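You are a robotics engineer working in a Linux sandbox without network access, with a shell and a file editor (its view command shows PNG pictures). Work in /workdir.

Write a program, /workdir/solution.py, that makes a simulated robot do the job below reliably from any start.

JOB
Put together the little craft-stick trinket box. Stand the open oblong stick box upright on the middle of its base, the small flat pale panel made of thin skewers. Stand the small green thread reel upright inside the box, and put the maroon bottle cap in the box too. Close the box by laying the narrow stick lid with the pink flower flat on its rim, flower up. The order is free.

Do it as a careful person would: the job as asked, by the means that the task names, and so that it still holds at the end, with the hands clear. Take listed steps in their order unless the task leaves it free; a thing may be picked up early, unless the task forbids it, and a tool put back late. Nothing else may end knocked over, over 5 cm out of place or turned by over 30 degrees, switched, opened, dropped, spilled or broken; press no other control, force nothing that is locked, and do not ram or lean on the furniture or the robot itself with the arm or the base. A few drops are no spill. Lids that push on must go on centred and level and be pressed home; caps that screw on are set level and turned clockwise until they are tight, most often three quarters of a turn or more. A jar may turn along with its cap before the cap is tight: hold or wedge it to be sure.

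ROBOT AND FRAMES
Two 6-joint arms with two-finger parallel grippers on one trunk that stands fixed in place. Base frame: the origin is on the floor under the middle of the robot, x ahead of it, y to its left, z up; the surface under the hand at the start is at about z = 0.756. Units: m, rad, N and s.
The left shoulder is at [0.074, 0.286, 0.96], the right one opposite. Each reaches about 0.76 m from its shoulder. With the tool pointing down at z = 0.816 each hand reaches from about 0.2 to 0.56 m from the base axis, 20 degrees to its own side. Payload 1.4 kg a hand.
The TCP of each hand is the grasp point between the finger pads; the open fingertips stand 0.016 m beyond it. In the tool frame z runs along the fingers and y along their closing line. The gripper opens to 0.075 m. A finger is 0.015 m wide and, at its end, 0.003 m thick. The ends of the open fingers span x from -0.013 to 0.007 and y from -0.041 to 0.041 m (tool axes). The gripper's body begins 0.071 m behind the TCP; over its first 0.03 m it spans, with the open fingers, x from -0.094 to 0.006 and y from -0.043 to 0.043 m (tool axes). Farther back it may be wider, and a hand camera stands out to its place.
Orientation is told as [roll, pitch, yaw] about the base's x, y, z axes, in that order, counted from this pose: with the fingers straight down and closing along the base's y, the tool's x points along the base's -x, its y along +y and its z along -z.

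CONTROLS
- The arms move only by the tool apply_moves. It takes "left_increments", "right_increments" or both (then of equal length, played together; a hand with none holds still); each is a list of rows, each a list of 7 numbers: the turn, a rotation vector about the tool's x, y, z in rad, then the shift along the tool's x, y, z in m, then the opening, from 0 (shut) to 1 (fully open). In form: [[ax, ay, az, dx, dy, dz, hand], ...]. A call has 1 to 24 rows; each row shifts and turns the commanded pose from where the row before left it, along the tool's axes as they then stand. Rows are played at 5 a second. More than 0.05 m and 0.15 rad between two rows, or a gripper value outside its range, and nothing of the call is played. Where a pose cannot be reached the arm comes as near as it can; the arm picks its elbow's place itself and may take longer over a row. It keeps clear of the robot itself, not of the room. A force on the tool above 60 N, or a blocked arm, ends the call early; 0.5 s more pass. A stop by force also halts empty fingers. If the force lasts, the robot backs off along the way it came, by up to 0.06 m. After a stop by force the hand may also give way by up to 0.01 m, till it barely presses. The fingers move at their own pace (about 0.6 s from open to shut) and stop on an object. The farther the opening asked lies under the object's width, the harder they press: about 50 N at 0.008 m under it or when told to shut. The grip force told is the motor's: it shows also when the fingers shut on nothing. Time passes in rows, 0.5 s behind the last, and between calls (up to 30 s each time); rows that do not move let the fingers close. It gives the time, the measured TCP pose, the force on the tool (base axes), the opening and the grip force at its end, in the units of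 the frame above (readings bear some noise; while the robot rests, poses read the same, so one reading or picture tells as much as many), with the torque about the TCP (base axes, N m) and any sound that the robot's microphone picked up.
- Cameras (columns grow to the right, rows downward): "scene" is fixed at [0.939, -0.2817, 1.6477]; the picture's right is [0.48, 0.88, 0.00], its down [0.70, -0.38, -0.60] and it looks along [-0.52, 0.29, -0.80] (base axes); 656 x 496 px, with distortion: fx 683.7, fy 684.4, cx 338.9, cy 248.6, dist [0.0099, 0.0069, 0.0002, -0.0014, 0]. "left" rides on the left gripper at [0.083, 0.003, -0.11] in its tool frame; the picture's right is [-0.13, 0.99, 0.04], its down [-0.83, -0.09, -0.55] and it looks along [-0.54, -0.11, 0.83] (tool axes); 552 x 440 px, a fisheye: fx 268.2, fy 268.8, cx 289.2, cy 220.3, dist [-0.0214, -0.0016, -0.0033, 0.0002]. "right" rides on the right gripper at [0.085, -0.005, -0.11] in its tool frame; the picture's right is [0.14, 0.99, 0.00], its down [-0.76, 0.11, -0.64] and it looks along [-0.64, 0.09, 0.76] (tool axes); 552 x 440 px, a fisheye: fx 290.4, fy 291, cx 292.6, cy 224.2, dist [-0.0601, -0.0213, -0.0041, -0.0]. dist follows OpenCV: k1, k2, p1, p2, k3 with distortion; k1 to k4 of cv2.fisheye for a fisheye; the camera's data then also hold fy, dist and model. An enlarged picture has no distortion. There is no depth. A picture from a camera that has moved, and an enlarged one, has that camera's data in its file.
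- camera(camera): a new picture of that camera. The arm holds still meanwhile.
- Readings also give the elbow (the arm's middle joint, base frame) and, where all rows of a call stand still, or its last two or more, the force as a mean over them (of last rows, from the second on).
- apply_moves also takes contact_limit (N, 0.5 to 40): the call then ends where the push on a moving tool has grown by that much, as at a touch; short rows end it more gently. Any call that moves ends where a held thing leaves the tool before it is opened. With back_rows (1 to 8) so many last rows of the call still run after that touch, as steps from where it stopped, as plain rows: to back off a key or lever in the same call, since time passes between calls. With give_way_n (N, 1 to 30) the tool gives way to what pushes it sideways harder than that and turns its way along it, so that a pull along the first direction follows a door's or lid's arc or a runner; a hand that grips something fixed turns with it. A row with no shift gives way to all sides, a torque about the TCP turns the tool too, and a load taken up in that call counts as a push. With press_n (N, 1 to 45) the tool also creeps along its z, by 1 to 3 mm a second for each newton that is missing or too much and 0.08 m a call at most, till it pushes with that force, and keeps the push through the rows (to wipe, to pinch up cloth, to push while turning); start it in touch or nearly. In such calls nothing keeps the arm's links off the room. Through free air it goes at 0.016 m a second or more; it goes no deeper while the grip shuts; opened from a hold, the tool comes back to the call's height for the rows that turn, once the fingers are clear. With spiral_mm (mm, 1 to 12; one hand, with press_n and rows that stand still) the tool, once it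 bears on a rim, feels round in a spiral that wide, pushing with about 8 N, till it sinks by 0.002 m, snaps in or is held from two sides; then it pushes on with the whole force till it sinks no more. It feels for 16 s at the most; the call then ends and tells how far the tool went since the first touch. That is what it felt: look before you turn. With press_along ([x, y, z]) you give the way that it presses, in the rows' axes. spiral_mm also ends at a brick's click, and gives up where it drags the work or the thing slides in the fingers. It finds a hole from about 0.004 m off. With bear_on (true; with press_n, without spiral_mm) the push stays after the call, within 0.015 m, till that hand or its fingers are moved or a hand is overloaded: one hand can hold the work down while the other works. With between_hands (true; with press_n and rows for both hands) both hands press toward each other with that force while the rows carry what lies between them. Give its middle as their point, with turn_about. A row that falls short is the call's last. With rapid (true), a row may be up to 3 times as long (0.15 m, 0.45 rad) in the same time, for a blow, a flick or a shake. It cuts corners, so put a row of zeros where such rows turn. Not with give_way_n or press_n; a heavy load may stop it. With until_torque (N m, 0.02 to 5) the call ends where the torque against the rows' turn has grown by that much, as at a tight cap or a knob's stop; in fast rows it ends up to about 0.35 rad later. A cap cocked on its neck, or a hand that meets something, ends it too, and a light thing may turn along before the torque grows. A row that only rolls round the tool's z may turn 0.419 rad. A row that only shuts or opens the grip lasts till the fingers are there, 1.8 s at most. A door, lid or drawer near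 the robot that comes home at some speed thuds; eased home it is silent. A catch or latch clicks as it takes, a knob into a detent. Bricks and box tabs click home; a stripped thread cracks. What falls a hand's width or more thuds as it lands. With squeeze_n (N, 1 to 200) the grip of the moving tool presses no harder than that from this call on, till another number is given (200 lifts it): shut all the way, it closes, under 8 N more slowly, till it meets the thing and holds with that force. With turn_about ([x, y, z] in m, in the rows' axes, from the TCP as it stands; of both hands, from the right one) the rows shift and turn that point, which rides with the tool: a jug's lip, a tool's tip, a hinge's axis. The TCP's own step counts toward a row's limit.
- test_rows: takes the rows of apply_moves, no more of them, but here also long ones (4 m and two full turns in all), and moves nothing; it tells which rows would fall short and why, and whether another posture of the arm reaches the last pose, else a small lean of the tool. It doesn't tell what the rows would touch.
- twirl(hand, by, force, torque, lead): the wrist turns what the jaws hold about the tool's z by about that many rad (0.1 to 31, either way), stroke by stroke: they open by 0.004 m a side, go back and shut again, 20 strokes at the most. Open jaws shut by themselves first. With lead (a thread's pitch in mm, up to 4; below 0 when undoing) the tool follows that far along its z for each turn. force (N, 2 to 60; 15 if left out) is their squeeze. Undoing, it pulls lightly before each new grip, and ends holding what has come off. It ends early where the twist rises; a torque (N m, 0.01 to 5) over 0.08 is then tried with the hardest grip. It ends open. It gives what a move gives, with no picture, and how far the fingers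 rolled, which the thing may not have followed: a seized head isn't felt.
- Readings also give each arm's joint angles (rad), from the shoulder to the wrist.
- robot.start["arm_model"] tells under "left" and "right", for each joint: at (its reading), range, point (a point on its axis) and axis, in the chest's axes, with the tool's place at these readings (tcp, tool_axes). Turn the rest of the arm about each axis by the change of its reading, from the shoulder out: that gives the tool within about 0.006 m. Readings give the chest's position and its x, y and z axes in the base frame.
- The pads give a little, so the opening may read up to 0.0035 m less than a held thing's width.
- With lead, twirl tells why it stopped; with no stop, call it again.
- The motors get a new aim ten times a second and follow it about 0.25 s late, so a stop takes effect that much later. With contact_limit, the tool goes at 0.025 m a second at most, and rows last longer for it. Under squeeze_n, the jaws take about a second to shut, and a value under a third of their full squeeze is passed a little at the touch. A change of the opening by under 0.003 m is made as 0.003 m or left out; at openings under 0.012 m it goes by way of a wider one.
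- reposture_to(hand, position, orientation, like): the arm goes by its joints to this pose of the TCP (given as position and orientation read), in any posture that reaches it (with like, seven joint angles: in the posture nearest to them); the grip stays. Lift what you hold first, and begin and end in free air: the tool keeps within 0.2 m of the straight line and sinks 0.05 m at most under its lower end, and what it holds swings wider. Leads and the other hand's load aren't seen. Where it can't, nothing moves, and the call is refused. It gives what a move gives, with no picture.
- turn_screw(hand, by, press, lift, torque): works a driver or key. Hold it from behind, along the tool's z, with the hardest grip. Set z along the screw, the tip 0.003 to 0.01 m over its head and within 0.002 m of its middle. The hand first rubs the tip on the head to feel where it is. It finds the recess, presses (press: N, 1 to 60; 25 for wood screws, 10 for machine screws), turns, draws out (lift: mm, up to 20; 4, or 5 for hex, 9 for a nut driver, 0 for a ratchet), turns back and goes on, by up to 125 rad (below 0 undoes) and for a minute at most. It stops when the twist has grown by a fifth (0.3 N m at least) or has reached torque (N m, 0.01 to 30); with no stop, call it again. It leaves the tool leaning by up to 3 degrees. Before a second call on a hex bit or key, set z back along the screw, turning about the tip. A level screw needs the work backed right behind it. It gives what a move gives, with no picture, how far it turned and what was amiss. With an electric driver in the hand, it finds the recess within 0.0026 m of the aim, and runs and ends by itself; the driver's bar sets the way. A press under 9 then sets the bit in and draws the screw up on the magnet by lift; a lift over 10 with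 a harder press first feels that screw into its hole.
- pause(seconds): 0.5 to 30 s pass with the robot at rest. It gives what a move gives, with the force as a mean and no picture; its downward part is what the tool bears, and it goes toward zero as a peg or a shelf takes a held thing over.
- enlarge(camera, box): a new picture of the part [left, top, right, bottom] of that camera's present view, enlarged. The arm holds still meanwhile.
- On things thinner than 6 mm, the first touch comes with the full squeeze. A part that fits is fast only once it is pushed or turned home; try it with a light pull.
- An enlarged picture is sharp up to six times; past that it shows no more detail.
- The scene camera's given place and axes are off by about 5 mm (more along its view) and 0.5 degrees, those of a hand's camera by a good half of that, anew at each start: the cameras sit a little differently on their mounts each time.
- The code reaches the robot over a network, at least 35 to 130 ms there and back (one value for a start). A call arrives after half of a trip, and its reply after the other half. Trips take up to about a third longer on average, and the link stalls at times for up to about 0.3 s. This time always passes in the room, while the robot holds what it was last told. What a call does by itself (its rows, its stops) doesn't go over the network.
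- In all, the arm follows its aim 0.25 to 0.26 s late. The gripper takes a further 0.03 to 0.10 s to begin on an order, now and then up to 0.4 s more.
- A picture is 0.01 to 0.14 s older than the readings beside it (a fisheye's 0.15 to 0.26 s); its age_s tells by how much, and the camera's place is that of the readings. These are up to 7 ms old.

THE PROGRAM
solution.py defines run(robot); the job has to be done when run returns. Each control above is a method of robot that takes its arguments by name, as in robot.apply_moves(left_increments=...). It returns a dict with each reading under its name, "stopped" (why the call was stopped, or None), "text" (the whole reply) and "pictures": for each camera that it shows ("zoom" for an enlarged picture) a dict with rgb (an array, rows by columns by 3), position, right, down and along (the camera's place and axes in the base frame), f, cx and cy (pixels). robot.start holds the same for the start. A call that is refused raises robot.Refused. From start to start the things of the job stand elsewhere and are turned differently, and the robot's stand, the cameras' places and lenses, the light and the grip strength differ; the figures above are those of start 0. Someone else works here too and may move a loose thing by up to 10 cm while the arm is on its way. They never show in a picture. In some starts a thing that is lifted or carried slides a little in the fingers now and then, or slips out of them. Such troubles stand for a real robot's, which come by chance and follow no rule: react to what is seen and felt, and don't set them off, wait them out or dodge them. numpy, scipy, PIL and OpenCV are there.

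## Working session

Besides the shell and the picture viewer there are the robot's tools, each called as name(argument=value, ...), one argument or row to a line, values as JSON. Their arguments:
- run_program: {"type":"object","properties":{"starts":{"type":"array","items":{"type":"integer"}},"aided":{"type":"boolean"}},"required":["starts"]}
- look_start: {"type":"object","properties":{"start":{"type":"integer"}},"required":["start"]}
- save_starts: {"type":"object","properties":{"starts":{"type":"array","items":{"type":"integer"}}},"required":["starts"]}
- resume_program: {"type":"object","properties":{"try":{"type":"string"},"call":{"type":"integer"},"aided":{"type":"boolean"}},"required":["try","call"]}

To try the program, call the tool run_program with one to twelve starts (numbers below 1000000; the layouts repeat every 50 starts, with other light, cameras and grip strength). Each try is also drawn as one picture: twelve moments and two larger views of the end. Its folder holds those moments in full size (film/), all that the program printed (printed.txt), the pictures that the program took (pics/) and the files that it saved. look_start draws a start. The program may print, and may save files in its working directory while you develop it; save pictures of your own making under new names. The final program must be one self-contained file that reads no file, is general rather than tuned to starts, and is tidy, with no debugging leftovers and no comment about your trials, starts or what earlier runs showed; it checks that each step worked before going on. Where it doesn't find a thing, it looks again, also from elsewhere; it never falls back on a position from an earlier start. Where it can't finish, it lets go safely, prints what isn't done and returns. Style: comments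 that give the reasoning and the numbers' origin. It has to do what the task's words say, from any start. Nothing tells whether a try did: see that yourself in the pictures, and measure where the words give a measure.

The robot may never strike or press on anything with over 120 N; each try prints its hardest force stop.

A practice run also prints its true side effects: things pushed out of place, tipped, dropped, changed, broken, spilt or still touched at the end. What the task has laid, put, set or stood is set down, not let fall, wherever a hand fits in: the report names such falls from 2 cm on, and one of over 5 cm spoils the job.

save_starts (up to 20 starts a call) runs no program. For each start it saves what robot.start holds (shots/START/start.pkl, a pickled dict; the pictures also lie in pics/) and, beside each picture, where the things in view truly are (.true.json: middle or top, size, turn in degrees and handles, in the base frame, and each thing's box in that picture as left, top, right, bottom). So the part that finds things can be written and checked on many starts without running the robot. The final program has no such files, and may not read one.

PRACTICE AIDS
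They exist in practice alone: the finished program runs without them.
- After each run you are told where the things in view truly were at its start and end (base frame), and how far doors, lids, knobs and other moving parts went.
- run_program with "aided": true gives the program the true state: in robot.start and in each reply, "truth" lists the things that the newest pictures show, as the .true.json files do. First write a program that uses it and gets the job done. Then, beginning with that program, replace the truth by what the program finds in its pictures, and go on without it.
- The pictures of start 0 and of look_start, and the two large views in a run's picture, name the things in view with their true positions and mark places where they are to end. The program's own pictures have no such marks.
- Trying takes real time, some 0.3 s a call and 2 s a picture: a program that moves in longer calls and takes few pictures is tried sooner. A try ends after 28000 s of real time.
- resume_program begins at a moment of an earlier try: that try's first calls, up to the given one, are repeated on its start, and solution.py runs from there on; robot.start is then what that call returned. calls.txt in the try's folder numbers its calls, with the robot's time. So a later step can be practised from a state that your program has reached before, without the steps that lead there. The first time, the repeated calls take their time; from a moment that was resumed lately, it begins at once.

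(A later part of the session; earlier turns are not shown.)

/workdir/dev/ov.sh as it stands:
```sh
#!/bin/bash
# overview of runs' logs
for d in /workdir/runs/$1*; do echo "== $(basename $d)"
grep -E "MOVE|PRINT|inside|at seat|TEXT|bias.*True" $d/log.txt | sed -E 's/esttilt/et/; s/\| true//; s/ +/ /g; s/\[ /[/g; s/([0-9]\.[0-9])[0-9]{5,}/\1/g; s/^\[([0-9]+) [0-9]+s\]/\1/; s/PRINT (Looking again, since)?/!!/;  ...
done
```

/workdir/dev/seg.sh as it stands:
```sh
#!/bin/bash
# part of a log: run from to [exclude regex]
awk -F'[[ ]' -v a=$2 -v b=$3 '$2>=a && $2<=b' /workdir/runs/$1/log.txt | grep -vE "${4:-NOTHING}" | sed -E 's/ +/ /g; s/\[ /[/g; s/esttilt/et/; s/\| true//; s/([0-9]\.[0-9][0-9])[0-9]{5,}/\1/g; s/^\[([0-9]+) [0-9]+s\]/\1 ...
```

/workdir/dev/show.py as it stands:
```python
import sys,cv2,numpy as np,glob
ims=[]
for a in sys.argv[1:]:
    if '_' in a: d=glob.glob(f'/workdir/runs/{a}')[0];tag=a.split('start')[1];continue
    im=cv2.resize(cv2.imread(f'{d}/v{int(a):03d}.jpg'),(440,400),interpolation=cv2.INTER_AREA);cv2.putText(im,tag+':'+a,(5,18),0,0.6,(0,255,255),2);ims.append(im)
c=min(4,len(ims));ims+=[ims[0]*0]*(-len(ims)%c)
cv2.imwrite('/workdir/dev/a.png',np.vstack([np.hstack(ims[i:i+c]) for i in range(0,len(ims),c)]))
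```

```bash
cd /workdir && dev/ov.sh 026 125
```

```text
== 026_start0
8 MOVE box to [42. -4.] right lean 20 c 12.4 [-3.6 0. 45.4]
13 bias right [-4. 4. -3.3] shift [-60.9 8. -3.3] True
13 !! the box is not where it was.
22 MOVE box to [42. -4.] right lean 10 c 12.3 [-0.8 0. 45. ]
69 seat 1.5 0.6 -0.7 [412.6 -42.2 756. ] yaw 75 tilt 2 err [-0.7 0.1 1.6] et 2.6
85 MOVE cap to box left lean 20 c 2.5 [-3.6 16.5 20.4]
182 seat -0.1 -0.9 0. [406. -68. 764.] yaw -138 tilt 3 err [-4.7 -12.8 8.4] et 0.4
210 inside cap [-20.3 0.5 13.1] 0 true [-22.8 0.3 9. ]
210 MOVE reel to box left lean 20 c 3.6 [-3.6 0. 30.4]
240 !!Looking DROP reel
241 !! dropped on purpose.
268 inside fallen reel [22. -10.4 8.7] 0 true [19.8 -10.3 5. ]
273 inside cap [-20.2 0.5 13.3] 1 true [-22.8 0.3 9. ]
273 MOVE fallen reel to [50. -12.] right lean 10 c 17.0 [0. 0.8 40. ]
315 !! the fingers do not get down beside the fallen reel.
343 inside fallen reel [13.9 -11.2 9.1] 0 true [12.3 -11.8 7. ]
348 inside cap [-20.3 -0. 13.1] 1 true [-21.4 -0.6 9. ]
348 MOVE fallen reel to [45.3 -12.8] right lean 30 c 12.3 [6.3 -0. 29.4]
403 seat -1.4 -0. -0.5
429 inside cap [-21.4 -2. 13. ] 0 true [-23.1 -2.1 9. ]
429 MOVE reel to box left lean 30 c 4.3 [-6.3 0. 30.4]
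503 seat -0.7 0. -0.7 [411. 1. 768.] yaw -138 tilt 2 err [0.9 -13. 7.1] et 1.7
534 inside reel [22.2 1.3 8.4] 0 true [20.3 1.2 9. ]
539 inside cap [-21.3 -2.5 13.2] 1 true [-24.1 -1.9 9. ]
539 MOVE box to panel right lean 30 c 3.3 [-42.4 6.3 50.4]
587 seat 0.3 0.2 0.1 [555.6 -16.8 763. ] yaw 112 tilt 0 err [0. -2.7 1.8] et 0.2
613 inside reel [22.8 0.3 9. ] 0 true [21. 1.8 9. ]
616 inside cap [-20.7 -3.5 9.3] 0 true [-22.7 -2.1 9. ]
616 MOVE lid to box right lean 30 c 3.8 [30.4 15.9 25.4]
688 seat -1.4 -1.9 -1.7 [563.1 -13.5 808. ] yaw 111 tilt 1 err [-7.7 -2.5 3. ] et 1.1
707 !!The trinket box is put together.
== 026_start1
14 MOVE box to [44. -10.] right lean 30 c 14.4 [43.5 6.2 50.4]
62 seat 0.8 3.7 -4. [441.2 -101.4 761. ] yaw 92 tilt 1 err [0.4 1.9 1.8] et 3.0
78 MOVE cap to box left lean 30 c 3.4 [-6.3 16.5 20.4]
104 TEXT clock: 102.8 []
105 !! the left arm stopped: stopped in row 14 (left hand): the held thing left the tool; the commanded pose is now the measu
117 MOVE cap to box left lean 30 c 3.8 [-6.3 16.5 20.4]
215 seat -1.7 1.4 -2.1 [444. -126. 770.] yaw -36 tilt 2 err [2.9 8.8 -2. ] et 1.4
244 inside cap [-22.2 -3.1 8.7] 0 true [-21.8 -2.7 9. ]
244 MOVE reel to box left lean 30 c 4.1 [-6.3 0. 30.4]
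279 !!Looking DROP reel
280 !! dropped on purpose.
313 inside cap [-22.3 -3.1 8.8] 0 true [-21.8 -2.7 9. ]
342 MOVE reel to box left lean 30 c 4.6 [-6.3 0. 30.4]
418 seat -0.3 0.6 1.5 [439. -82. 770.] yaw -118 tilt 3 err [4.9 8. -1.1] et 2.3
449 inside reel [21.3 0.6 8.4] 0 true [19.5 1.8 9. ]
454 inside cap [-22.4 -3. 8.8] 0 true [-22.9 -2.2 9. ]
454 MOVE box to panel left lean 30 c 3.3 [43.5 6.2 50.4]
503 seat -0.4 -0.9 -0.3 [535.6 34.7 768. ] yaw 71 tilt 1 err [0.3 6.5 -2.3] et 1.2
529 inside reel [21. 0.1 8.9] 0 true [19.7 1.8 9. ]
532 inside cap [-21.5 -3.5 9.1] 0 true [-22.4 -1.4 9. ]
532 MOVE lid to box right lean 40 c 4.9 [24.8 16.3 24.8]
593 seat -2.4 -2.1 -2.6 [539.7 35.4 813. ] yaw 71 tilt 2 err [-4.5 4.4 4.3] et 0.7
614 !!The trinket box is put together.
== 026_start2
12 MOVE box to [38. 4.] right lean 10 c 12.6 [0.8 -0. 45. ]
59 seat -1.9 -2.2 -3.3 [379.3 50.9 767. ] yaw -121 tilt 1 err [2.9 -6.9 3.7] et 0.8
80 MOVE cap to box left lean 20 c 2.5 [-3.6 -16.5 20.4]
167 seat -0.7 0.4 -1.1 [390. 71. 776.] yaw -172 tilt 5 err [-3.6 -6.8 5.6] et 2.5
197 inside cap [-24.1 -0.5 5.6] 13 true [-21.4 -1.5 9. ]
197 MOVE reel to box left lean 20 c 3.9 [-3.6 0. 30.4]
228 !!Looking DROP reel
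229 !! dropped on purpose.
261 inside fallen reel [-18.5 5.6 15.8] 7 true [-19.5 3.1 10. ]
266 inside cap [-19.6 5.5 9. ] 0 true [-19.5 3.1 9. ]
266 MOVE fallen reel to [50. 10.] left lean 20 c 8.9 [-0. -3.6 40.4]
309 seat -3.4 1.3 2.2
340 inside cap [-19.3 2.4 8.7] 0 true [-19.3 0.9 9. ]
340 MOVE fallen reel to [49.6 8.7] left lean 30 c 2.8 [-6.3 0. 29.4]
397 seat -2.3 1.3 2.6
403 !! the fallen reel cannot be put there with this grip.
431 inside cap [-19.5 2.5 8.7] 0 true [-19.3 0.9 9. ]
431 MOVE fallen reel to [52.7 8.8] left lean 20 c 2.5 [-7.4 0. 28.1]
482 seat -1.9 0.1 -1.6
512 inside cap [-19.5 2.8 8.8] 0 true [-19.3 0.9 9. ]
512 MOVE reel to box left lean 20 c 4.0 [-3.6 0. 30.4]
590 seat -0. 1.2 0.3 [370. 33. 779.] yaw -164 tilt 2 err [-3.9 -7.3 4.1] et 2.0
625 inside reel [21.4 -0.7 9.2] 0 true [19.7 -0.5 9. ]
629 inside cap [-21.1 3. 4.4] 7 true [-19.3 1.2 9. ]
629 MOVE box to panel left lean 30 c 2.9 [-6.3 0. 45.4]
683 seat -0. -0.6 0.5 [522.4 -23.2 775. ] yaw -68 tilt 0 err [-4.4 -1.1 7.5] et 0.3
714 inside reel [22.9 -0.3 9.1] 0 true [19.9 -1. 9. ]
716 inside cap [-16.3 2.1 9.1] 0 true [-19.3 0.9 9. ]
716 MOVE lid to box right lean 30 c 3.7 [28.3 15.5 25.4]
777 seat -1.7 -0.8 -4.4 [526.1 -18.5 820. ] yaw 112 tilt 2 err [-2.9 -7. 0.4] et 1.5
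797 !!The trinket box is put together.
== 026_start3
12 MOVE box to panel right lean 30 c 13.4 [3.8 -28.4 50.4]
77 seat 0.8 -0.4 -0.9 [488.4 -10.7 771. ] yaw -108 tilt 2 err [-2.5 11.6 9.4] et 1.9
95 MOVE cap to box left lean 20 c 2.6 [-3.6 -16.5 20.4]
104 !! the cap is no longer there.
116 MOVE cap to box left lean 20 c 3.1 [-3.6 -16.5 20.4]
321 seat 0.8 1.3 -0.8 [531. 98. 765.] yaw 70 tilt 0 err [2.1 -6.3 7.1] et 2.4
327 !! the hand does not get lined up.
344 MOVE box to panel right lean 20 c 2.6 [3.6 -0. 45.4]
404 seat -0.5 -0.2 -0.1 [486.4 -12.8 774. ] yaw -107 tilt 0 err [-0.5 8.3 5.9] et 0.4
422 MOVE cap to box left lean 30 c 3.3 [-6.3 -16.5 20.4]
540 seat -0.6 1. -1.5 [497. 12. 781.] yaw 156 tilt 0 err [-2.8 -13.7 8.9] et 0.4
570 inside cap [-20.3 1. 5.5] 8 true [-23. 0.9 9. ]
570 MOVE reel to box right lean 40 c 6.9 [-8.8 0. 29.8]
626 seat -1.3 -1.7 3.6 [512. 128. 765.] yaw 42 tilt 0 err [-4.4 10.8 10.3] et 0.1
634 !! the reel cannot be put there with this grip.
658 inside cap [-26.4 7.4 9.2] 7 true [-23. 0.9 9. ]
658 MOVE reel to box right lean 40 c 7.0 [-8.8 0. 29.8]
689 !!Looking DROP reel
690 !! dropped on purpose.
720 inside fallen reel [18.9 4.3 8.8] 0 true [17.6 5. 2. ]
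724 inside cap [-20.4 -0.9 3.5] 13 true [-23. 0.9 9. ]
724 MOVE fallen reel to [56. -12.] right lean 20 c 9.2 [0. 3.6 40.4]
772 seat -0.3 -0. 1.8
803 inside cap [-28.8 4. 9.1] 0 true [-23. 0.9 9. ]
803 MOVE fallen reel to [58.7 -10.8] right lean 20 c 4.9 [-7.4 0. 28.1]
848 seat -2.1 -0.4 -2.6
876 inside cap [-21.5 1.1 4.7] 6 true [-23. 0.9 9. ]
876 MOVE reel to box right lean 20 c 3.8 [-3.6 0. 30.4]
953 seat -2.8 -1.3 -0.6 [486. -28. 787.] yaw -98 tilt 178 err [-0.7 7.6 4.7] et 2.5
987 inside reel [19.3 0.3 9. ] 0 true [17.7 0.5 9. ]
992 inside cap [-27.6 6.4 9. ] 0 true [-22.8 0.3 9. ]
992 MOVE lid to box right lean 0 c 3.6 [29.7 7.7 24. ]
1068 seat -0.8 -1. -5.8 [485.2 -4.4 815. ] yaw -107 tilt 2 err [3.1 9.8 10.6] et 1.6
1089 !!The trinket box is put together.
```

View /workdir/runs/026_start3/film.png

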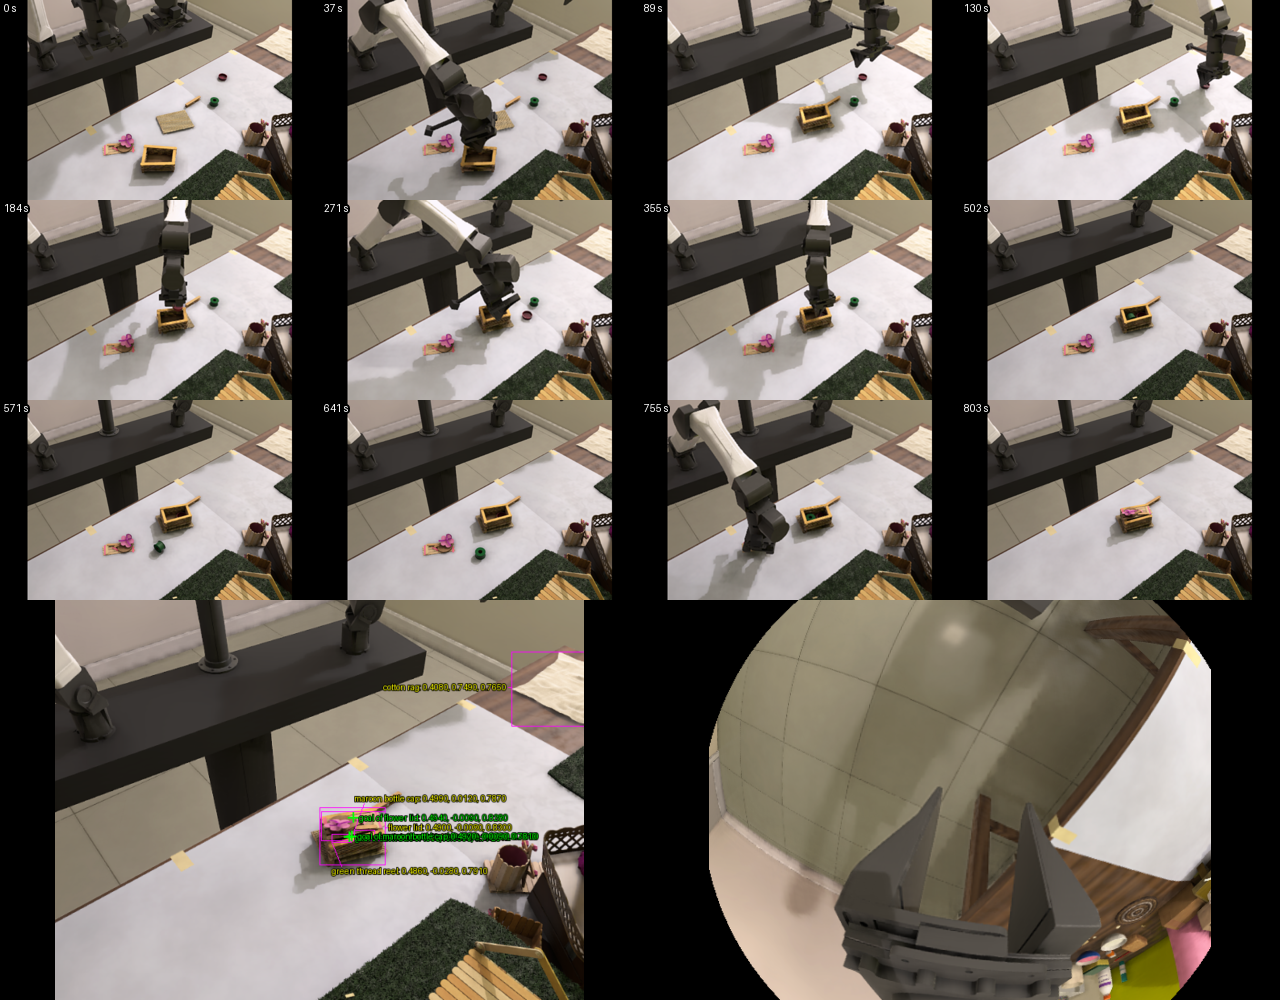

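```bash
cd /workdir && grep -E "fit (fallen )?reel" runs/026_start3/log.txt | awk -F'[[ ]' '($2>=578 && $2<=584)||($2>=884&&$2<=890)||($2>=806&&$2<=812)||($2>=716&&$2<=720)' | sed -E 's/ +/ /g' | cut -c1-110; dev/seg.sh 026_start3 116 230 "fit|search" 135 | head -90
```

```text
[578 408s] fit reel 0 1.0 [-0.2 0.1 -0.6 0.2 0.1 0. ] #411
[580 409s] fit reel 0 1.0 [ 0.2 -0.3 -0.4 0.1 0.1 0. ] #412
[582 410s] fit reel 0 1.0 [-0.1 0.6 0.1 0.1 0.1 0. ] #413
[584 411s] fit reel 0 1.0 [-0.1 -0.3 -0.4 0.1 0.1 0. ] #414
[716 518s] fit reel 0 0.12 [ 0.2 -1.9 -0. 0. -0. 0. ] #496
[717 518s] fit reel 0 0.22 [-4.5 -1.2 0. -0. -0. -0. ] #497
[718 518s] fit reel 0 0.2 [-0.2 2.9 0. 0.1 0. -0. ] #498
[718 518s] fit reel 0.15 0.18 [-4.8 -0.2 -0.8 -7.6 1.5 -0. ] #499
[718 518s] fit reel 0.15 0.28 [-5.9 1. -0.5 -1.4 -1.3 0. ] #500
[718 518s] fit reel 0.15 0.21 [ 3.3 3.7 -0. -0.9 1.4 -0. ] #501
[718 518s] fit reel 0.15 0.13 [-0.1 2.9 0.4 0.3 0. -0. ] #502
[720 518s] fit fallen reel 0 0.92 [-0.5 -2.8 -0.2 0. 0.1 0.7] #504
[807 593s] fit fallen reel 0 1.0 [-0.2 0.3 -5.7 -0. -0. -6.7] #571
[810 598s] fit fallen reel 0 1.0 [-0.3 0.1 -0.6 0.1 -0. -0.1] #572
[812 599s] fit fallen reel 0 1.0 [-0. 0.2 -0.7 -0. 0. 0.1] #573
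[884 668s] fit reel 0 1.0 [ 0.2 -0.8 -1.3 0. 0. 0. ] #614
[886 669s] fit reel 0 1.0 [-0.1 0.8 0.7 0.1 -0. 0. ] #615
[888 670s] fit reel 0 1.0 [-0.1 -0.2 0.4 0. -0. 0. ] #616
[890 671s] fit reel 0 1.0 [-0.7 -0. -1.9 0. 0. 0. ] #617
116 survey panel  [488.4 -8.9 765. ] yaw 74 tilt 0 err [8.8 -4.9 -5. ] et 0.0
116 survey box  [487.4 -11.7 772. ] yaw -108 tilt 0 err [6.4 -0.9 -5. ] et 0.0
116 survey lid  [484.7 -223.6 765. ] yaw 71 tilt 0 err [-0.5 -1.3 -5. ] et 0.0
116 survey reel  [493. 164. 765.] yaw 42 tilt 0 err [6.8 -2.7 -5. ] et 0.0
116 survey cap  [485. 334. 765.] yaw -172 tilt 0 err [8.7 -4.7 -5. ] et 0.0
116 fill plan: stay 9.8 move 12.4
116 MOVE cap to box left lean 20 gap 0.016 cost 3.1 [-3.6 -16.5 20.4]
119 look cap 1.0  [485. 334. 765.] yaw -172 tilt 0 err [3.6 1. 7.8] et 0.0
119 bias left [-5.1 5.7 12.8] shift [0.3 1.4 0.3] False
122 look cap 1.0  [485. 334. 765.] yaw -172 tilt 0 err [3.5 1.5 7.7] et 0.0
122 miss [-3.2 5.1 -68.4 0.3 0.5 0.6] press 0.0 stalls 0 lead [0.8 11.3 2.8 -3.9 1.4 2.6] margins [116.2 52.7]
124 look cap 1.0  [485. 334. 765.] yaw -172 tilt 0 err [2.8 3.1 7.3] et 0.0
124 miss [-1.4 4.5 -51.4 0.4 -1.4 0.4] press 2.0 stalls 0 lead [9.5 18.5 1.4 -4.2 -0.1 4.2] margins [116. 53.3]
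126 look cap 1.0  [485. 334. 765.] yaw -172 tilt 0 err [1. 2.5 6.1] et 0.0
126 miss [-2.1 -2.5 -32. 0.2 -0. -0.2] press 1.8 stalls 0 lead [4. 11.7 14. -12.9 0.2 4.2] margins [129.1 59.7]
128 look cap 0.88  [485. 334. 765.] yaw -172 tilt 0 err [0.4 1.7 5.8] et 0.0
128 miss [2.6 -1.8 -17.4 0.5 -1.4 -0. ] press 1.5 stalls 0 lead [4.8 17.3 -3.2 -1.7 10.2 4.7] margins [131.9 60.9]
130 look cap 0.88  [485. 334. 765.] yaw -172 tilt 0 err [0.4 1.5 5.9] et 0.0
130 miss [2.1 -0.4 -16.8 1. -1.3 0.4] press 0.4 stalls 0 lead [4.8 15. -1.7 -11.5 9.3 0.9] margins [131.6 60.9]
132 look cap 0.85  [485. 334. 765.] yaw -172 tilt 0 err [0.2 1.4 5.5] et 0.0
132 miss [0.6 0.3 -10.4 1.4 -1.4 -0. ] press -0.2 stalls 0 lead [4.1 13.1 -2.3 -11.8 5.1 -4.2] margins [131.7 61.9]
134 look cap 0.87  [485. 334. 765.] yaw -172 tilt 0 err [-0.2 0.7 5. ] et 0.0
134 miss [-2.6 -0.1 -6.5 1.3 -1. 0.5] press 1.1 stalls 0 lead [5.5 16.2 -2.5 -3.9 4.3 4.3] margins [131.7 63.1]
136 look cap 0.85  [485. 334. 765.] yaw -172 tilt 0 err [-0.2 0.8 5. ] et 0.0
136 miss [-1. -0.2 -2.3 1.3 -1.4 0.3] press 1.4 stalls 0 lead [5.1 17. -4.7 -0.3 5.2 5.6] margins [132.1 63.3]
138 look cap 0.83  [485. 334. 765.] yaw -172 tilt 0 err [-0.4 0.8 4.5] et 0.0
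138 miss [-0.4 -0.2 -0.4 1.4 -1.7 0.4] press 1.2 stalls 0 lead [4.3 16.4 -4.2 0.1 3.2 4.8] margins [132. 63.3]
140 gap 3.59 expected 3.3
142 hold cap 3.4 0  [484. 333. 780.] yaw -167 tilt 6 err [-0.6 1.2 7.8] et 0.9
142 seat cost 0.9 [-19.5 0. 9. ] 80
144 hold cap 3.2 0  [495. 82. 834.] yaw 162 tilt 6 err [-1.7 -9.2 9.6] et 0.3
146 look box 0.93  [487.4 -11.7 772. ] yaw -108 tilt 0 err [-0.5 -7.5 5.7] et 0.0
146 bias left [-6.9 -6.6 10.7] shift [-1.8 -12.2 -2.1] False
146 seat cost 0.4 [-19.5 0. 9. ] 80
148 hold cap 3.2 0  [494. 6. 825.] yaw 163 tilt 6 err [-4.1 -12.2 10.9] et 0.2
149 look box 0.78  [487.4 -11.7 772. ] yaw -108 tilt 0 err [-2.4 -11.6 7.1] et 0.0
150 hold cap 3.2 0  [494. 6. 825.] yaw 163 tilt 6 err [-4.1 -12.1 11. ] et 0.1
150 miss [-0.5 -3.3 -47.9 -0.1 0. 0. ] press -0.0 stalls 0 lead [-2.3 22.6 -23.6 18.3 -9. -3.1] margins [21.7 35.5]
152 look box 0.8  [487.4 -11.7 772. ] yaw -108 tilt 0 err [-2.6 -11.9 7.3] et 0.0
153 hold cap 3.2 0.1  [500. 1. 825.] yaw 163 tilt 7 err [-4.4 -12.7 11.7] et 5.7
153 miss [-6.5 1.9 -48.4 3.4 4.6 -0. ] press -0.0 stalls 0 lead [-5.5 12.4 -5.1 2.9 -5.5 -7.9] margins [20.1 36.3]
155 look box 0.77  [487.4 -11.7 772. ] yaw -108 tilt 0 err [-1.6 -11.6 8.4] et 0.0
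156 hold cap 3.2 0  [493. 3. 826.] yaw 163 tilt 7 err [-4. -12.1 10. ] et 0.3
156 miss [1.2 -0.4 -46.6 0. 0.3 0.1] press -0.6 stalls 0 lead [-5.3 30.7 -42. 27.9 -3.8 -9.8] margins [1.8 23.1]
158 look box 0.8  [487.4 -11.7 772. ] yaw -108 tilt 0 err [0. -12. 7.2] et 0.0
159 hold cap 3.2 0.1  [500. -3. 822.] yaw 163 tilt 8 err [-2.4 -12.8 13.3] et 5.6
159 miss [-5.8 6. -47. 3.4 4.4 -0.4] press 1.6 stalls 1 lead [-6.3 16.7 -6.2 4.4 -5.6 -2.9] margins [0. 24.2]
161 look box 0.68  [487.4 -11.7 772. ] yaw -108 tilt 0 err [0.2 -10.3 6.3] et 0.0
162 hold cap 3.2 0  [478. 11. 821.] yaw 163 tilt 4 err [-1.8 -11.4 10.6] et 0.6
162 miss [15.9 -7.8 -44.3 -0.6 -0.1 0.1] press -0.0 stalls 1 lead [-2.1 6.6 0.7 2.3 -4.3 6.1] margins [-0.5 18.1]
164 look box 0.68  [487.4 -11.7 772. ] yaw -108 tilt 0 err [1.7 -10.6 6.3] et 0.0
165 hold cap 3.2 0  [481. 12. 823.] yaw 163 tilt 3 err [-1.1 -12. 10.2] et 1.1
165 miss [13.7 -8.5 -45.8 -0.8 0.7 0.2] press 1.0 stalls 1 lead [-2.1 4.4 10. -7.2 -9.2 2. ] margins [-0.9 18.3]
167 look box 0.64  [487.4 -11.7 772. ] yaw -108 tilt 0 err [-0.2 -9.8 5. ] et 0.0
168 hold cap 3.2 0  [479. 15. 821.] yaw 163 tilt 2 err [-1.2 -11.3 11. ] et 1.9
168 miss [13.9 -11.4 -46. -1.9 0.4 0.2] press 2.2 stalls 1 lead [-1.1 -0.6 14.6 -4.6 -3.9 2.6] margins [-1.1 17.4]
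170 look box 0.6  [487.4 -11.7 772. ] yaw -108 tilt 0 err [0.1 -11.4 6.4] et 0.0
171 hold cap 3.2 0  [479. 15. 817.] yaw 163 tilt 3 err [-2.6 -12.4 10.1] et 1.8
171 miss [15.5 -12. -39.7 -1.8 0.1 -0.4] press -1.6 stalls 1 lead [0.3 3.2 -12.1 8.6 -5. -3.9] margins [0.1 18.6]
173 look box 0.67  [486.4 -10.7 769. ] yaw -108 tilt 3 err [-0.6 -11.6 8. ] et 0.0
174 hold cap 3.2 0  [482. 13. 815.] yaw 163 tilt 2 err [-3.1 -12.8 10.4] et 1.5
174 miss [11.2 -8.8 -39.4 -1.3 0.8 -0.4] press -5.4 stalls 1 lead [0.8 7.5 -27. 16.2 -5.4 -4. ] margins [0.9 20.1]
176 look box 0.7  [486.4 -10.7 769. ] yaw -108 tilt 3 err [-2.1 -10.5 10.4] et 0.0
177 hold cap 3.2 0  [482. 13. 815.] yaw 163 tilt 2 err [-3.1 -12.6 10.1] et 1.7
177 miss [9.7 -7.8 -36.8 -1.6 0.6 0.1] press -3.7 stalls 1 lead [0.5 3.5 -20.3 11.6 -5.8 -7.2] margins [0.5 19.8]
179 look box 0.71  [487.4 -11.7 771. ] yaw -108 tilt 1 err [-1. -10.9 7.6] et 0.0
180 hold cap 3.2 0  [485. 10. 816.] yaw 164 tilt 3 err [-3.2 -12. 10.6] et 1.7
180 miss [9.1 -6.7 -39. -1. 1.3 -0.8] press -6.2 stalls 1 lead [0.5 11.3 -30.2 17.9 -5.1 -7.8] margins [1. 20.9]
182 look box 0.71  [487.4 -10.7 770. ] yaw -108 tilt 2 err [-1.9 -11.5 9.1] et 0.0
183 hold cap 3.2 0  [485. 11. 815.] yaw 163 tilt 3 err [-3.1 -12.6 11.2] et 1.8
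183 miss [8.1 -6.8 -38. -1.5 1.1 -0.3] press -6.6 stalls 1 lead [1.2 14.3 -33.2 20.3 -2.6 2.2] margins [1.2 21.1]
185 look box 0.71  [486.4 -10.7 769. ] yaw -108 tilt 4 err [-2.4 -11.3 10.2] et 0.0
186 hold cap 3.2 0  [485. 11. 815.] yaw 163 tilt 2 err [-4.2 -12.8 10.7] et 1.9
186 miss [7.6 -6.4 -37.5 -1.8 0.7 -0.2] press -7.1 stalls 1 lead [0.2 15.8 -37.9 21.6 -3.1 1.8] margins [1.4 21.2]
188 look box 0.76  [487.4 -11.7 772. ] yaw -108 tilt 0 err [-2. -11.7 2. ] et 0.0
189 hold cap 3.2 0  [489. 7. 816.] yaw 164 tilt 4 err [-2.8 -13.8 12.5] et 2.2
189 miss [3.7 -2.8 -45.5 -0.5 2.1 -1. ] press -4.4 stalls 1 lead [0.7 15.9 -27.6 17.4 -2.9 -4. ] margins [0.9 22.2]
191 look box 0.71  [487.4 -11.7 772. ] yaw -108 tilt 0 err [-1.3 -12.4 6.5] et 0.0
192 hold cap 3.2 0  [488. 8. 817.] yaw 164 tilt 3 err [-3.7 -13.6 11.2] et 2.0
192 miss [6.2 -4.7 -40.7 -0.7 1.9 -0.9] press -4.6 stalls 1 lead [1. 15.4 -27.5 16.3 -2.9 -5.1] margins [0.9 21.7]
194 look box 0.68  [487.4 -11.7 772. ] yaw -108 tilt 0 err [-0.9 -12. 6.3] et 0.0
195 hold cap 3.2 0  [486. 9. 820.] yaw 164 tilt 3 err [-3.3 -12.7 10.7] et 1.9
195 miss [8.2 -6.2 -43.3 -0.9 1.7 -0.9] press -1.9 stalls 1 lead [0. 19.4 -24.8 15.8 -3.5 -5.7] margins [0.8 20.9]
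197 look box 0.68  [487.4 -11.7 772. ] yaw -108 tilt 0 err [-0.3 -11.8 6.3] et 0.0
198 hold cap 3.2 0  [484. 11. 821.] yaw 164 tilt 3 err [-3.4 -12.5 9.8] et 1.8
198 miss [11. -8.2 -43.4 -1.4 1.2 -0.9] press -0.4 stalls 1 lead [-0.4 11. -7.6 4. -2.1 -5.4] margins [-0.1 19.5]
200 look box 0.68  [487.4 -11.7 772. ] yaw -108 tilt 0 err [-0.3 -11.9 6.2] et 0.0
201 hold cap 3.2 0  [484. 11. 821.] yaw 164 tilt 3 err [-3.3 -12.6 9.8] et 1.8
201 miss [10.9 -8.3 -43.6 -1.2 1.3 -0.9] press -1.6 stalls 1 lead [-0.9 16.8 -18.7 11.6 -3.9 -6. ] margins [0.5 20. ]
203 look box 0.65  [487.4 -11.7 772. ] yaw -108 tilt 0 err [-0.7 -11.9 6.4] et 0.0
```

```bash
cd /workdir && dev/seg.sh 026_start3 140 166 "search|look|miss|box" 135; python dev/show.py 026_start3 412 615 572 504 $(dev/seg.sh 026_start3 140 160 | grep "fit cap" | sed -E 's/.*#//' | tr '\n' ' ')
```

```text
140 gap 3.59 expected 3.3
142 fit cap 0 0.89 [1.4 -0.8 0.7 0.1 -1.2 0. ] #98
142 hold cap 3.4 0  [484. 333. 780.] yaw -167 tilt 6 err [-0.6 1.2 7.8] et 0.9
142 seat cost 0.9 [-19.5 0. 9. ] 80
144 fit cap 0 0.84 [0.2 -0.1 0.1 -0. -0.1 0. ] #99
144 hold cap 3.2 0  [495. 82. 834.] yaw 162 tilt 6 err [-1.7 -9.2 9.6] et 0.3
146 bias left [-6.9 -6.6 10.7] shift [-1.8 -12.2 -2.1] False
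146 seat cost 0.4 [-19.5 0. 9. ] 80
148 fit cap 0 0.86 [0.2 -0.1 0.1 -0. -0.1 0. ] #102
148 hold cap 3.2 0  [494. 6. 825.] yaw 163 tilt 6 err [-4.1 -12.2 10.9] et 0.2
150 fit cap 0 0.86 [0.2 -0.1 0.1 -0. -0.1 0. ] #104
150 hold cap 3.2 0  [494. 6. 825.] yaw 163 tilt 6 err [-4.1 -12.1 11. ] et 0.1
153 fit cap 0 0.7 [0.2 -0.1 0.1 -0. -0. 0. ] #106
153 fit cap 0.1 0.89 [-0.3 -0.4 0.3 1. -4.5 -0.2] #107
153 hold cap 3.2 0.1  [500. 1. 825.] yaw 163 tilt 7 err [-4.4 -12.7 11.7] et 5.7
156 fit cap 0 0.93 [0.1 -0.1 0.1 0. -0. -0. ] #109
156 hold cap 3.2 0  [493. 3. 826.] yaw 163 tilt 7 err [-4. -12.1 10. ] et 0.3
159 fit cap 0 0.77 [0.2 -0.1 0.1 0. -0. -0. ] #111
159 fit cap 0.1 0.93 [0.2 -0.4 -0.3 0.7 -3.4 -0.1] #112
159 hold cap 3.2 0.1  [500. -3. 822.] yaw 163 tilt 8 err [-2.4 -12.8 13.3] et 5.6
162 fit cap 0 0.93 [-0.2 0.1 -0.1 0. 0. -0. ] #114
162 hold cap 3.2 0  [478. 11. 821.] yaw 163 tilt 4 err [-1.8 -11.4 10.6] et 0.6
165 fit cap 0 0.91 [-0.2 0.2 -0.1 0. 0. -0. ] #116
165 hold cap 3.2 0  [481. 12. 823.] yaw 163 tilt 3 err [-1.1 -12. 10.2] et 1.1
```

View /workdir/dev/a.png

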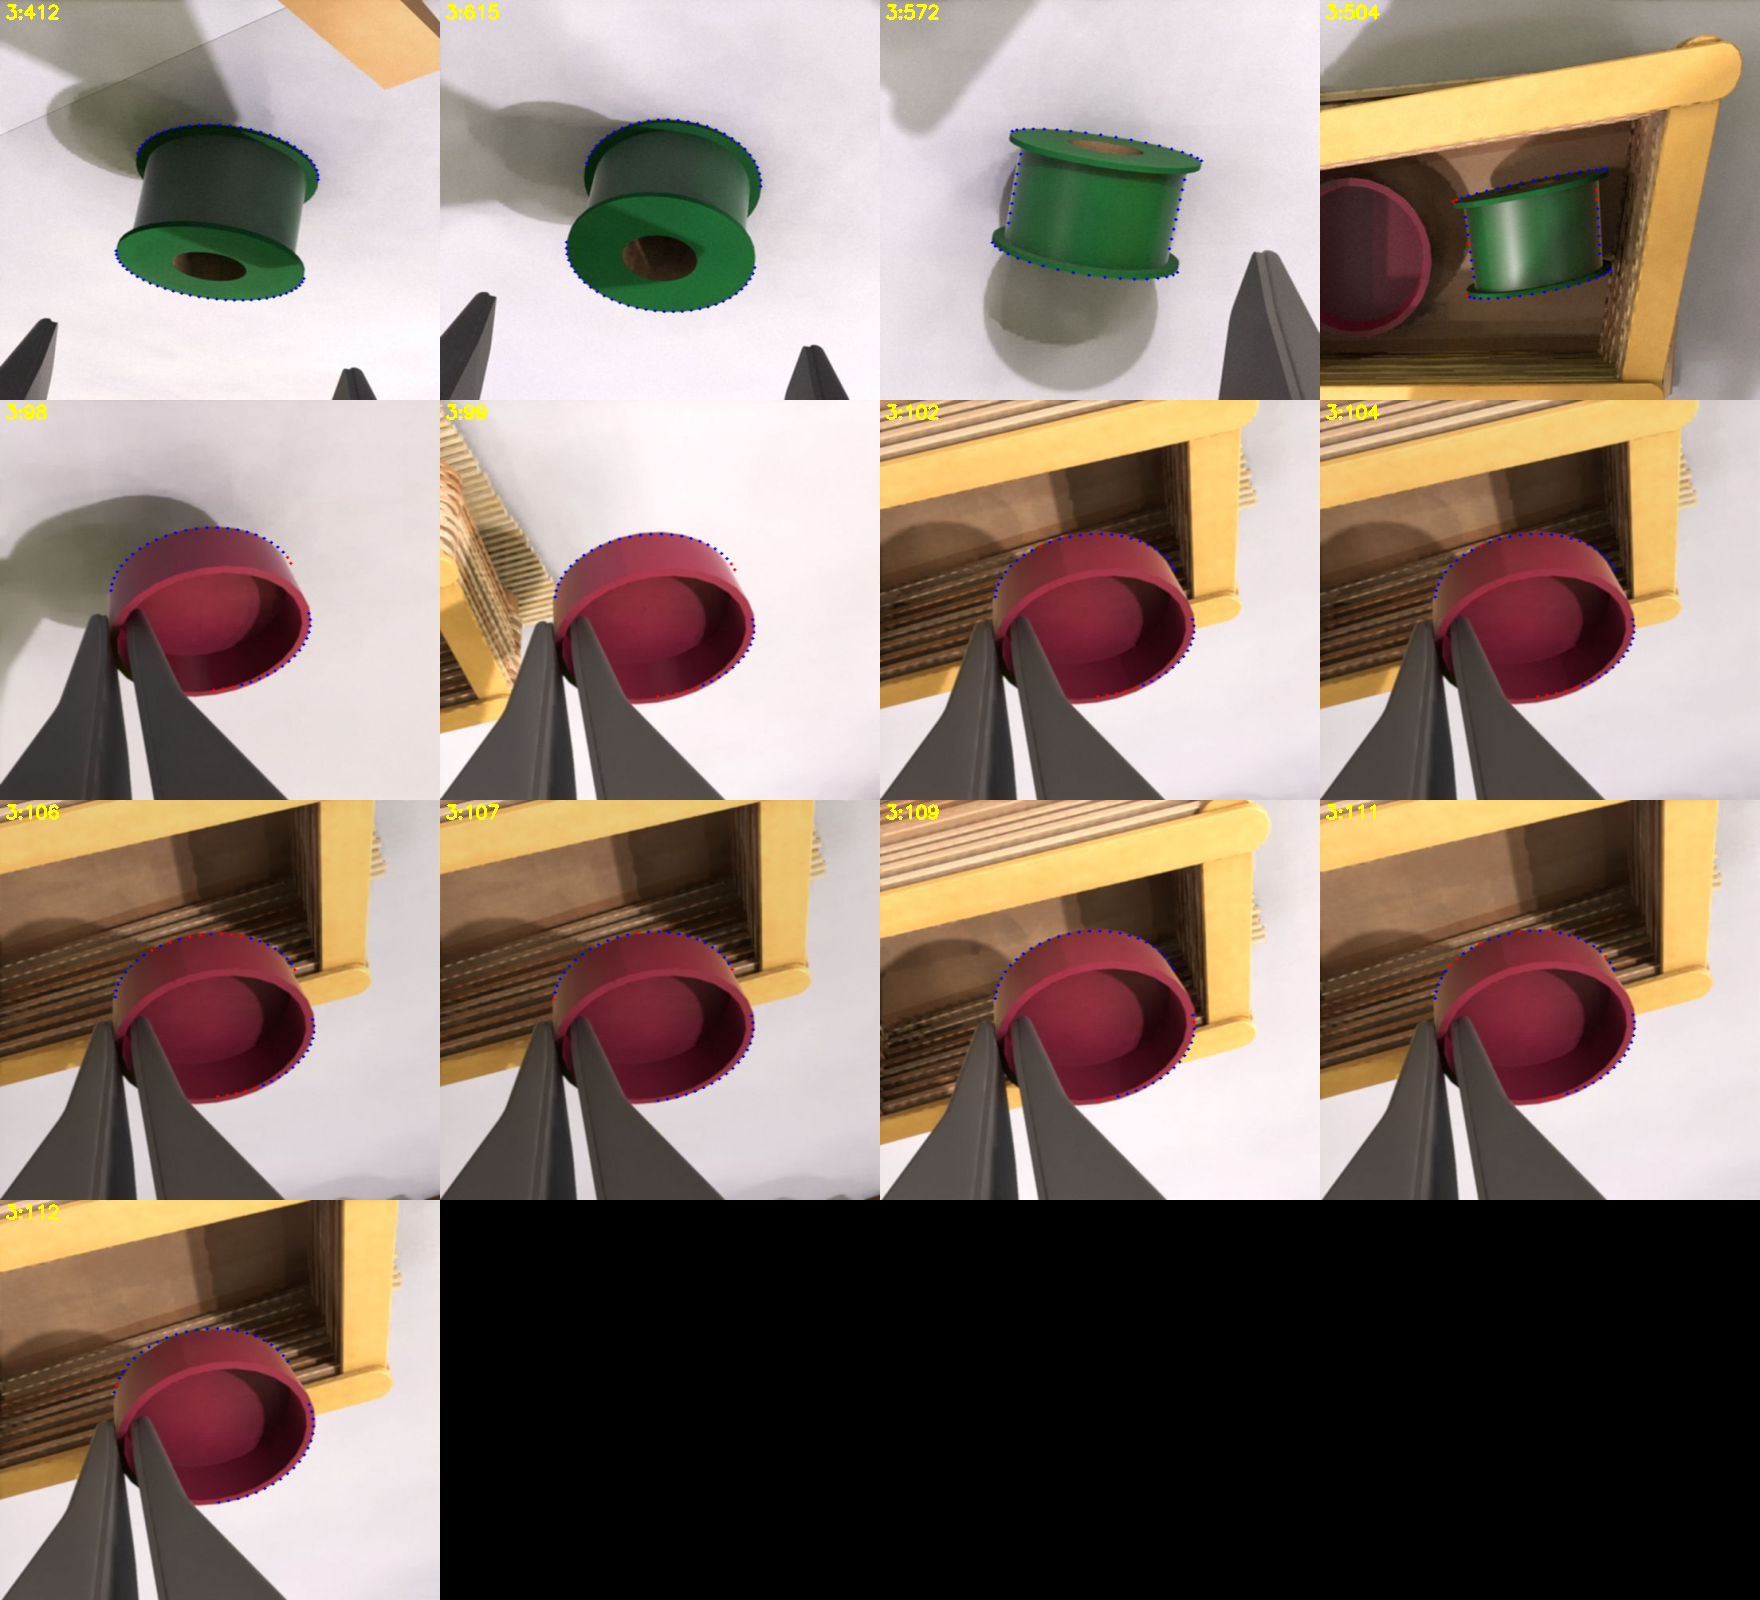

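```bash
cd /workdir && for r in "650 658" "797 803" "988 992"; do dev/seg.sh 026_start3 $r "look|miss|box|reel" 135; done; python dev/show.py 026_start3 $( (dev/seg.sh 026_start3 650 658 | grep -E "(fit|search) cap" | head -2;  dev/seg.sh 026_start3 797 803 | grep -E "(fit|search) cap"| head -2;dev/seg.sh 026_start3 988 992 | grep -E "(fit|search) cap"| head -2 )| sed -E 's/.*#//' | tr '\n' ' ') 026_start2 $(dev/seg.sh 026_start2 715 716 | grep -E "(fit|search) cap"| head -2| sed -E 's/.*#//' | tr '\n' ' ')
```

```text
653 bias right [-8.4 11.6 13.3] shift [5.3 -5.5 -5.5] False
654 search cap [(0.42, [-24.0, 8.0]), (0.36, [-20.0, -2.0]), (0.27, [-12.0, 18.0])] #453
655 fit cap 0 0.68 [-0.4 3.4 -0. -0. -0. -0. ] #454
656 fit cap 0 0.33 [3.8 0.8 0. 0. -0. -0. ] #455
657 fit cap 0 0.08 [-1.8 0.3 -0. -0. -0. 0. ] #456
658 fit cap 0 0.26 [-0.6 -5.3 0. -0. 0. -0. ] #457
658 fit cap 0.15 0.89 [0.1 2.4 0.2 -5.5 -4.4 0. ] #458
658 inside cap [-26.4 7.4 9.2] 7 true [-23. 0.9 9. ]
658 fill plan: stay 7.0 move 9.6
799 bias right [-8. 11.4 12.8] shift [-2.1 1.8 1.6] False
800 search cap [(0.58, [-24.0, 4.0]), (0.26, [2.0, 0.0]), (0.24, [-16.0, 20.0])] #561
801 fit cap 0 0.62 [1.3 4.6 0.1 -0. 0. 0. ] #562
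802 fit cap 0 0.26 [0.8 -5.5 -0. 0. 0. -0. ] #563
803 fit cap 0 0.09 [-2.1 -1.3 -0. -0. 0. 0. ] #564
803 fit cap 0 0.26 [0.3 -7.4 -0. 0. 0. -0. ] #565
803 fit cap 0.15 0.74 [0.4 2.2 0.3 -10.3 2.7 0. ] #566
803 fit cap 0.15 0.24 [1.1 -5.1 -0.4 0.2 0.4 -0. ] #567
803 fit cap 0.15 0.0 [-1.7 -2.1 -0. 0. -0.8 -0. ] #568
803 fit cap 0.15 0.24 [0.6 -6.9 -0.6 0.2 0.4 -0. ] #569
803 inside cap [-28.8 4. 9.1] 0 true [-23. 0.9 9. ]
988 search cap [(0.35, [-20.0, -2.0]), (0.25, [0.0, 10.0]), (0.32, [-24.0, 8.0])] #687
989 fit cap 0 0.55 [3.8 0.9 -0. 0. -0. 0. ] #688
990 fit cap 0 0.38 [-7.1 -4.1 -0. -0. -0. -0. ] #689
991 fit cap 0 0.67 [-0.6 3.9 0. -0. -0. -0. ] #690
992 fit cap 0 0.35 [0.1 -6.1 -0. -0. 0. -0. ] #691
992 fit cap 0.15 0.79 [9. 2.8 2.6 -5.7 -2.7 0. ] #692
992 inside cap [-27.6 6.4 9. ] 0 true [-22.8 0.3 9. ]
```

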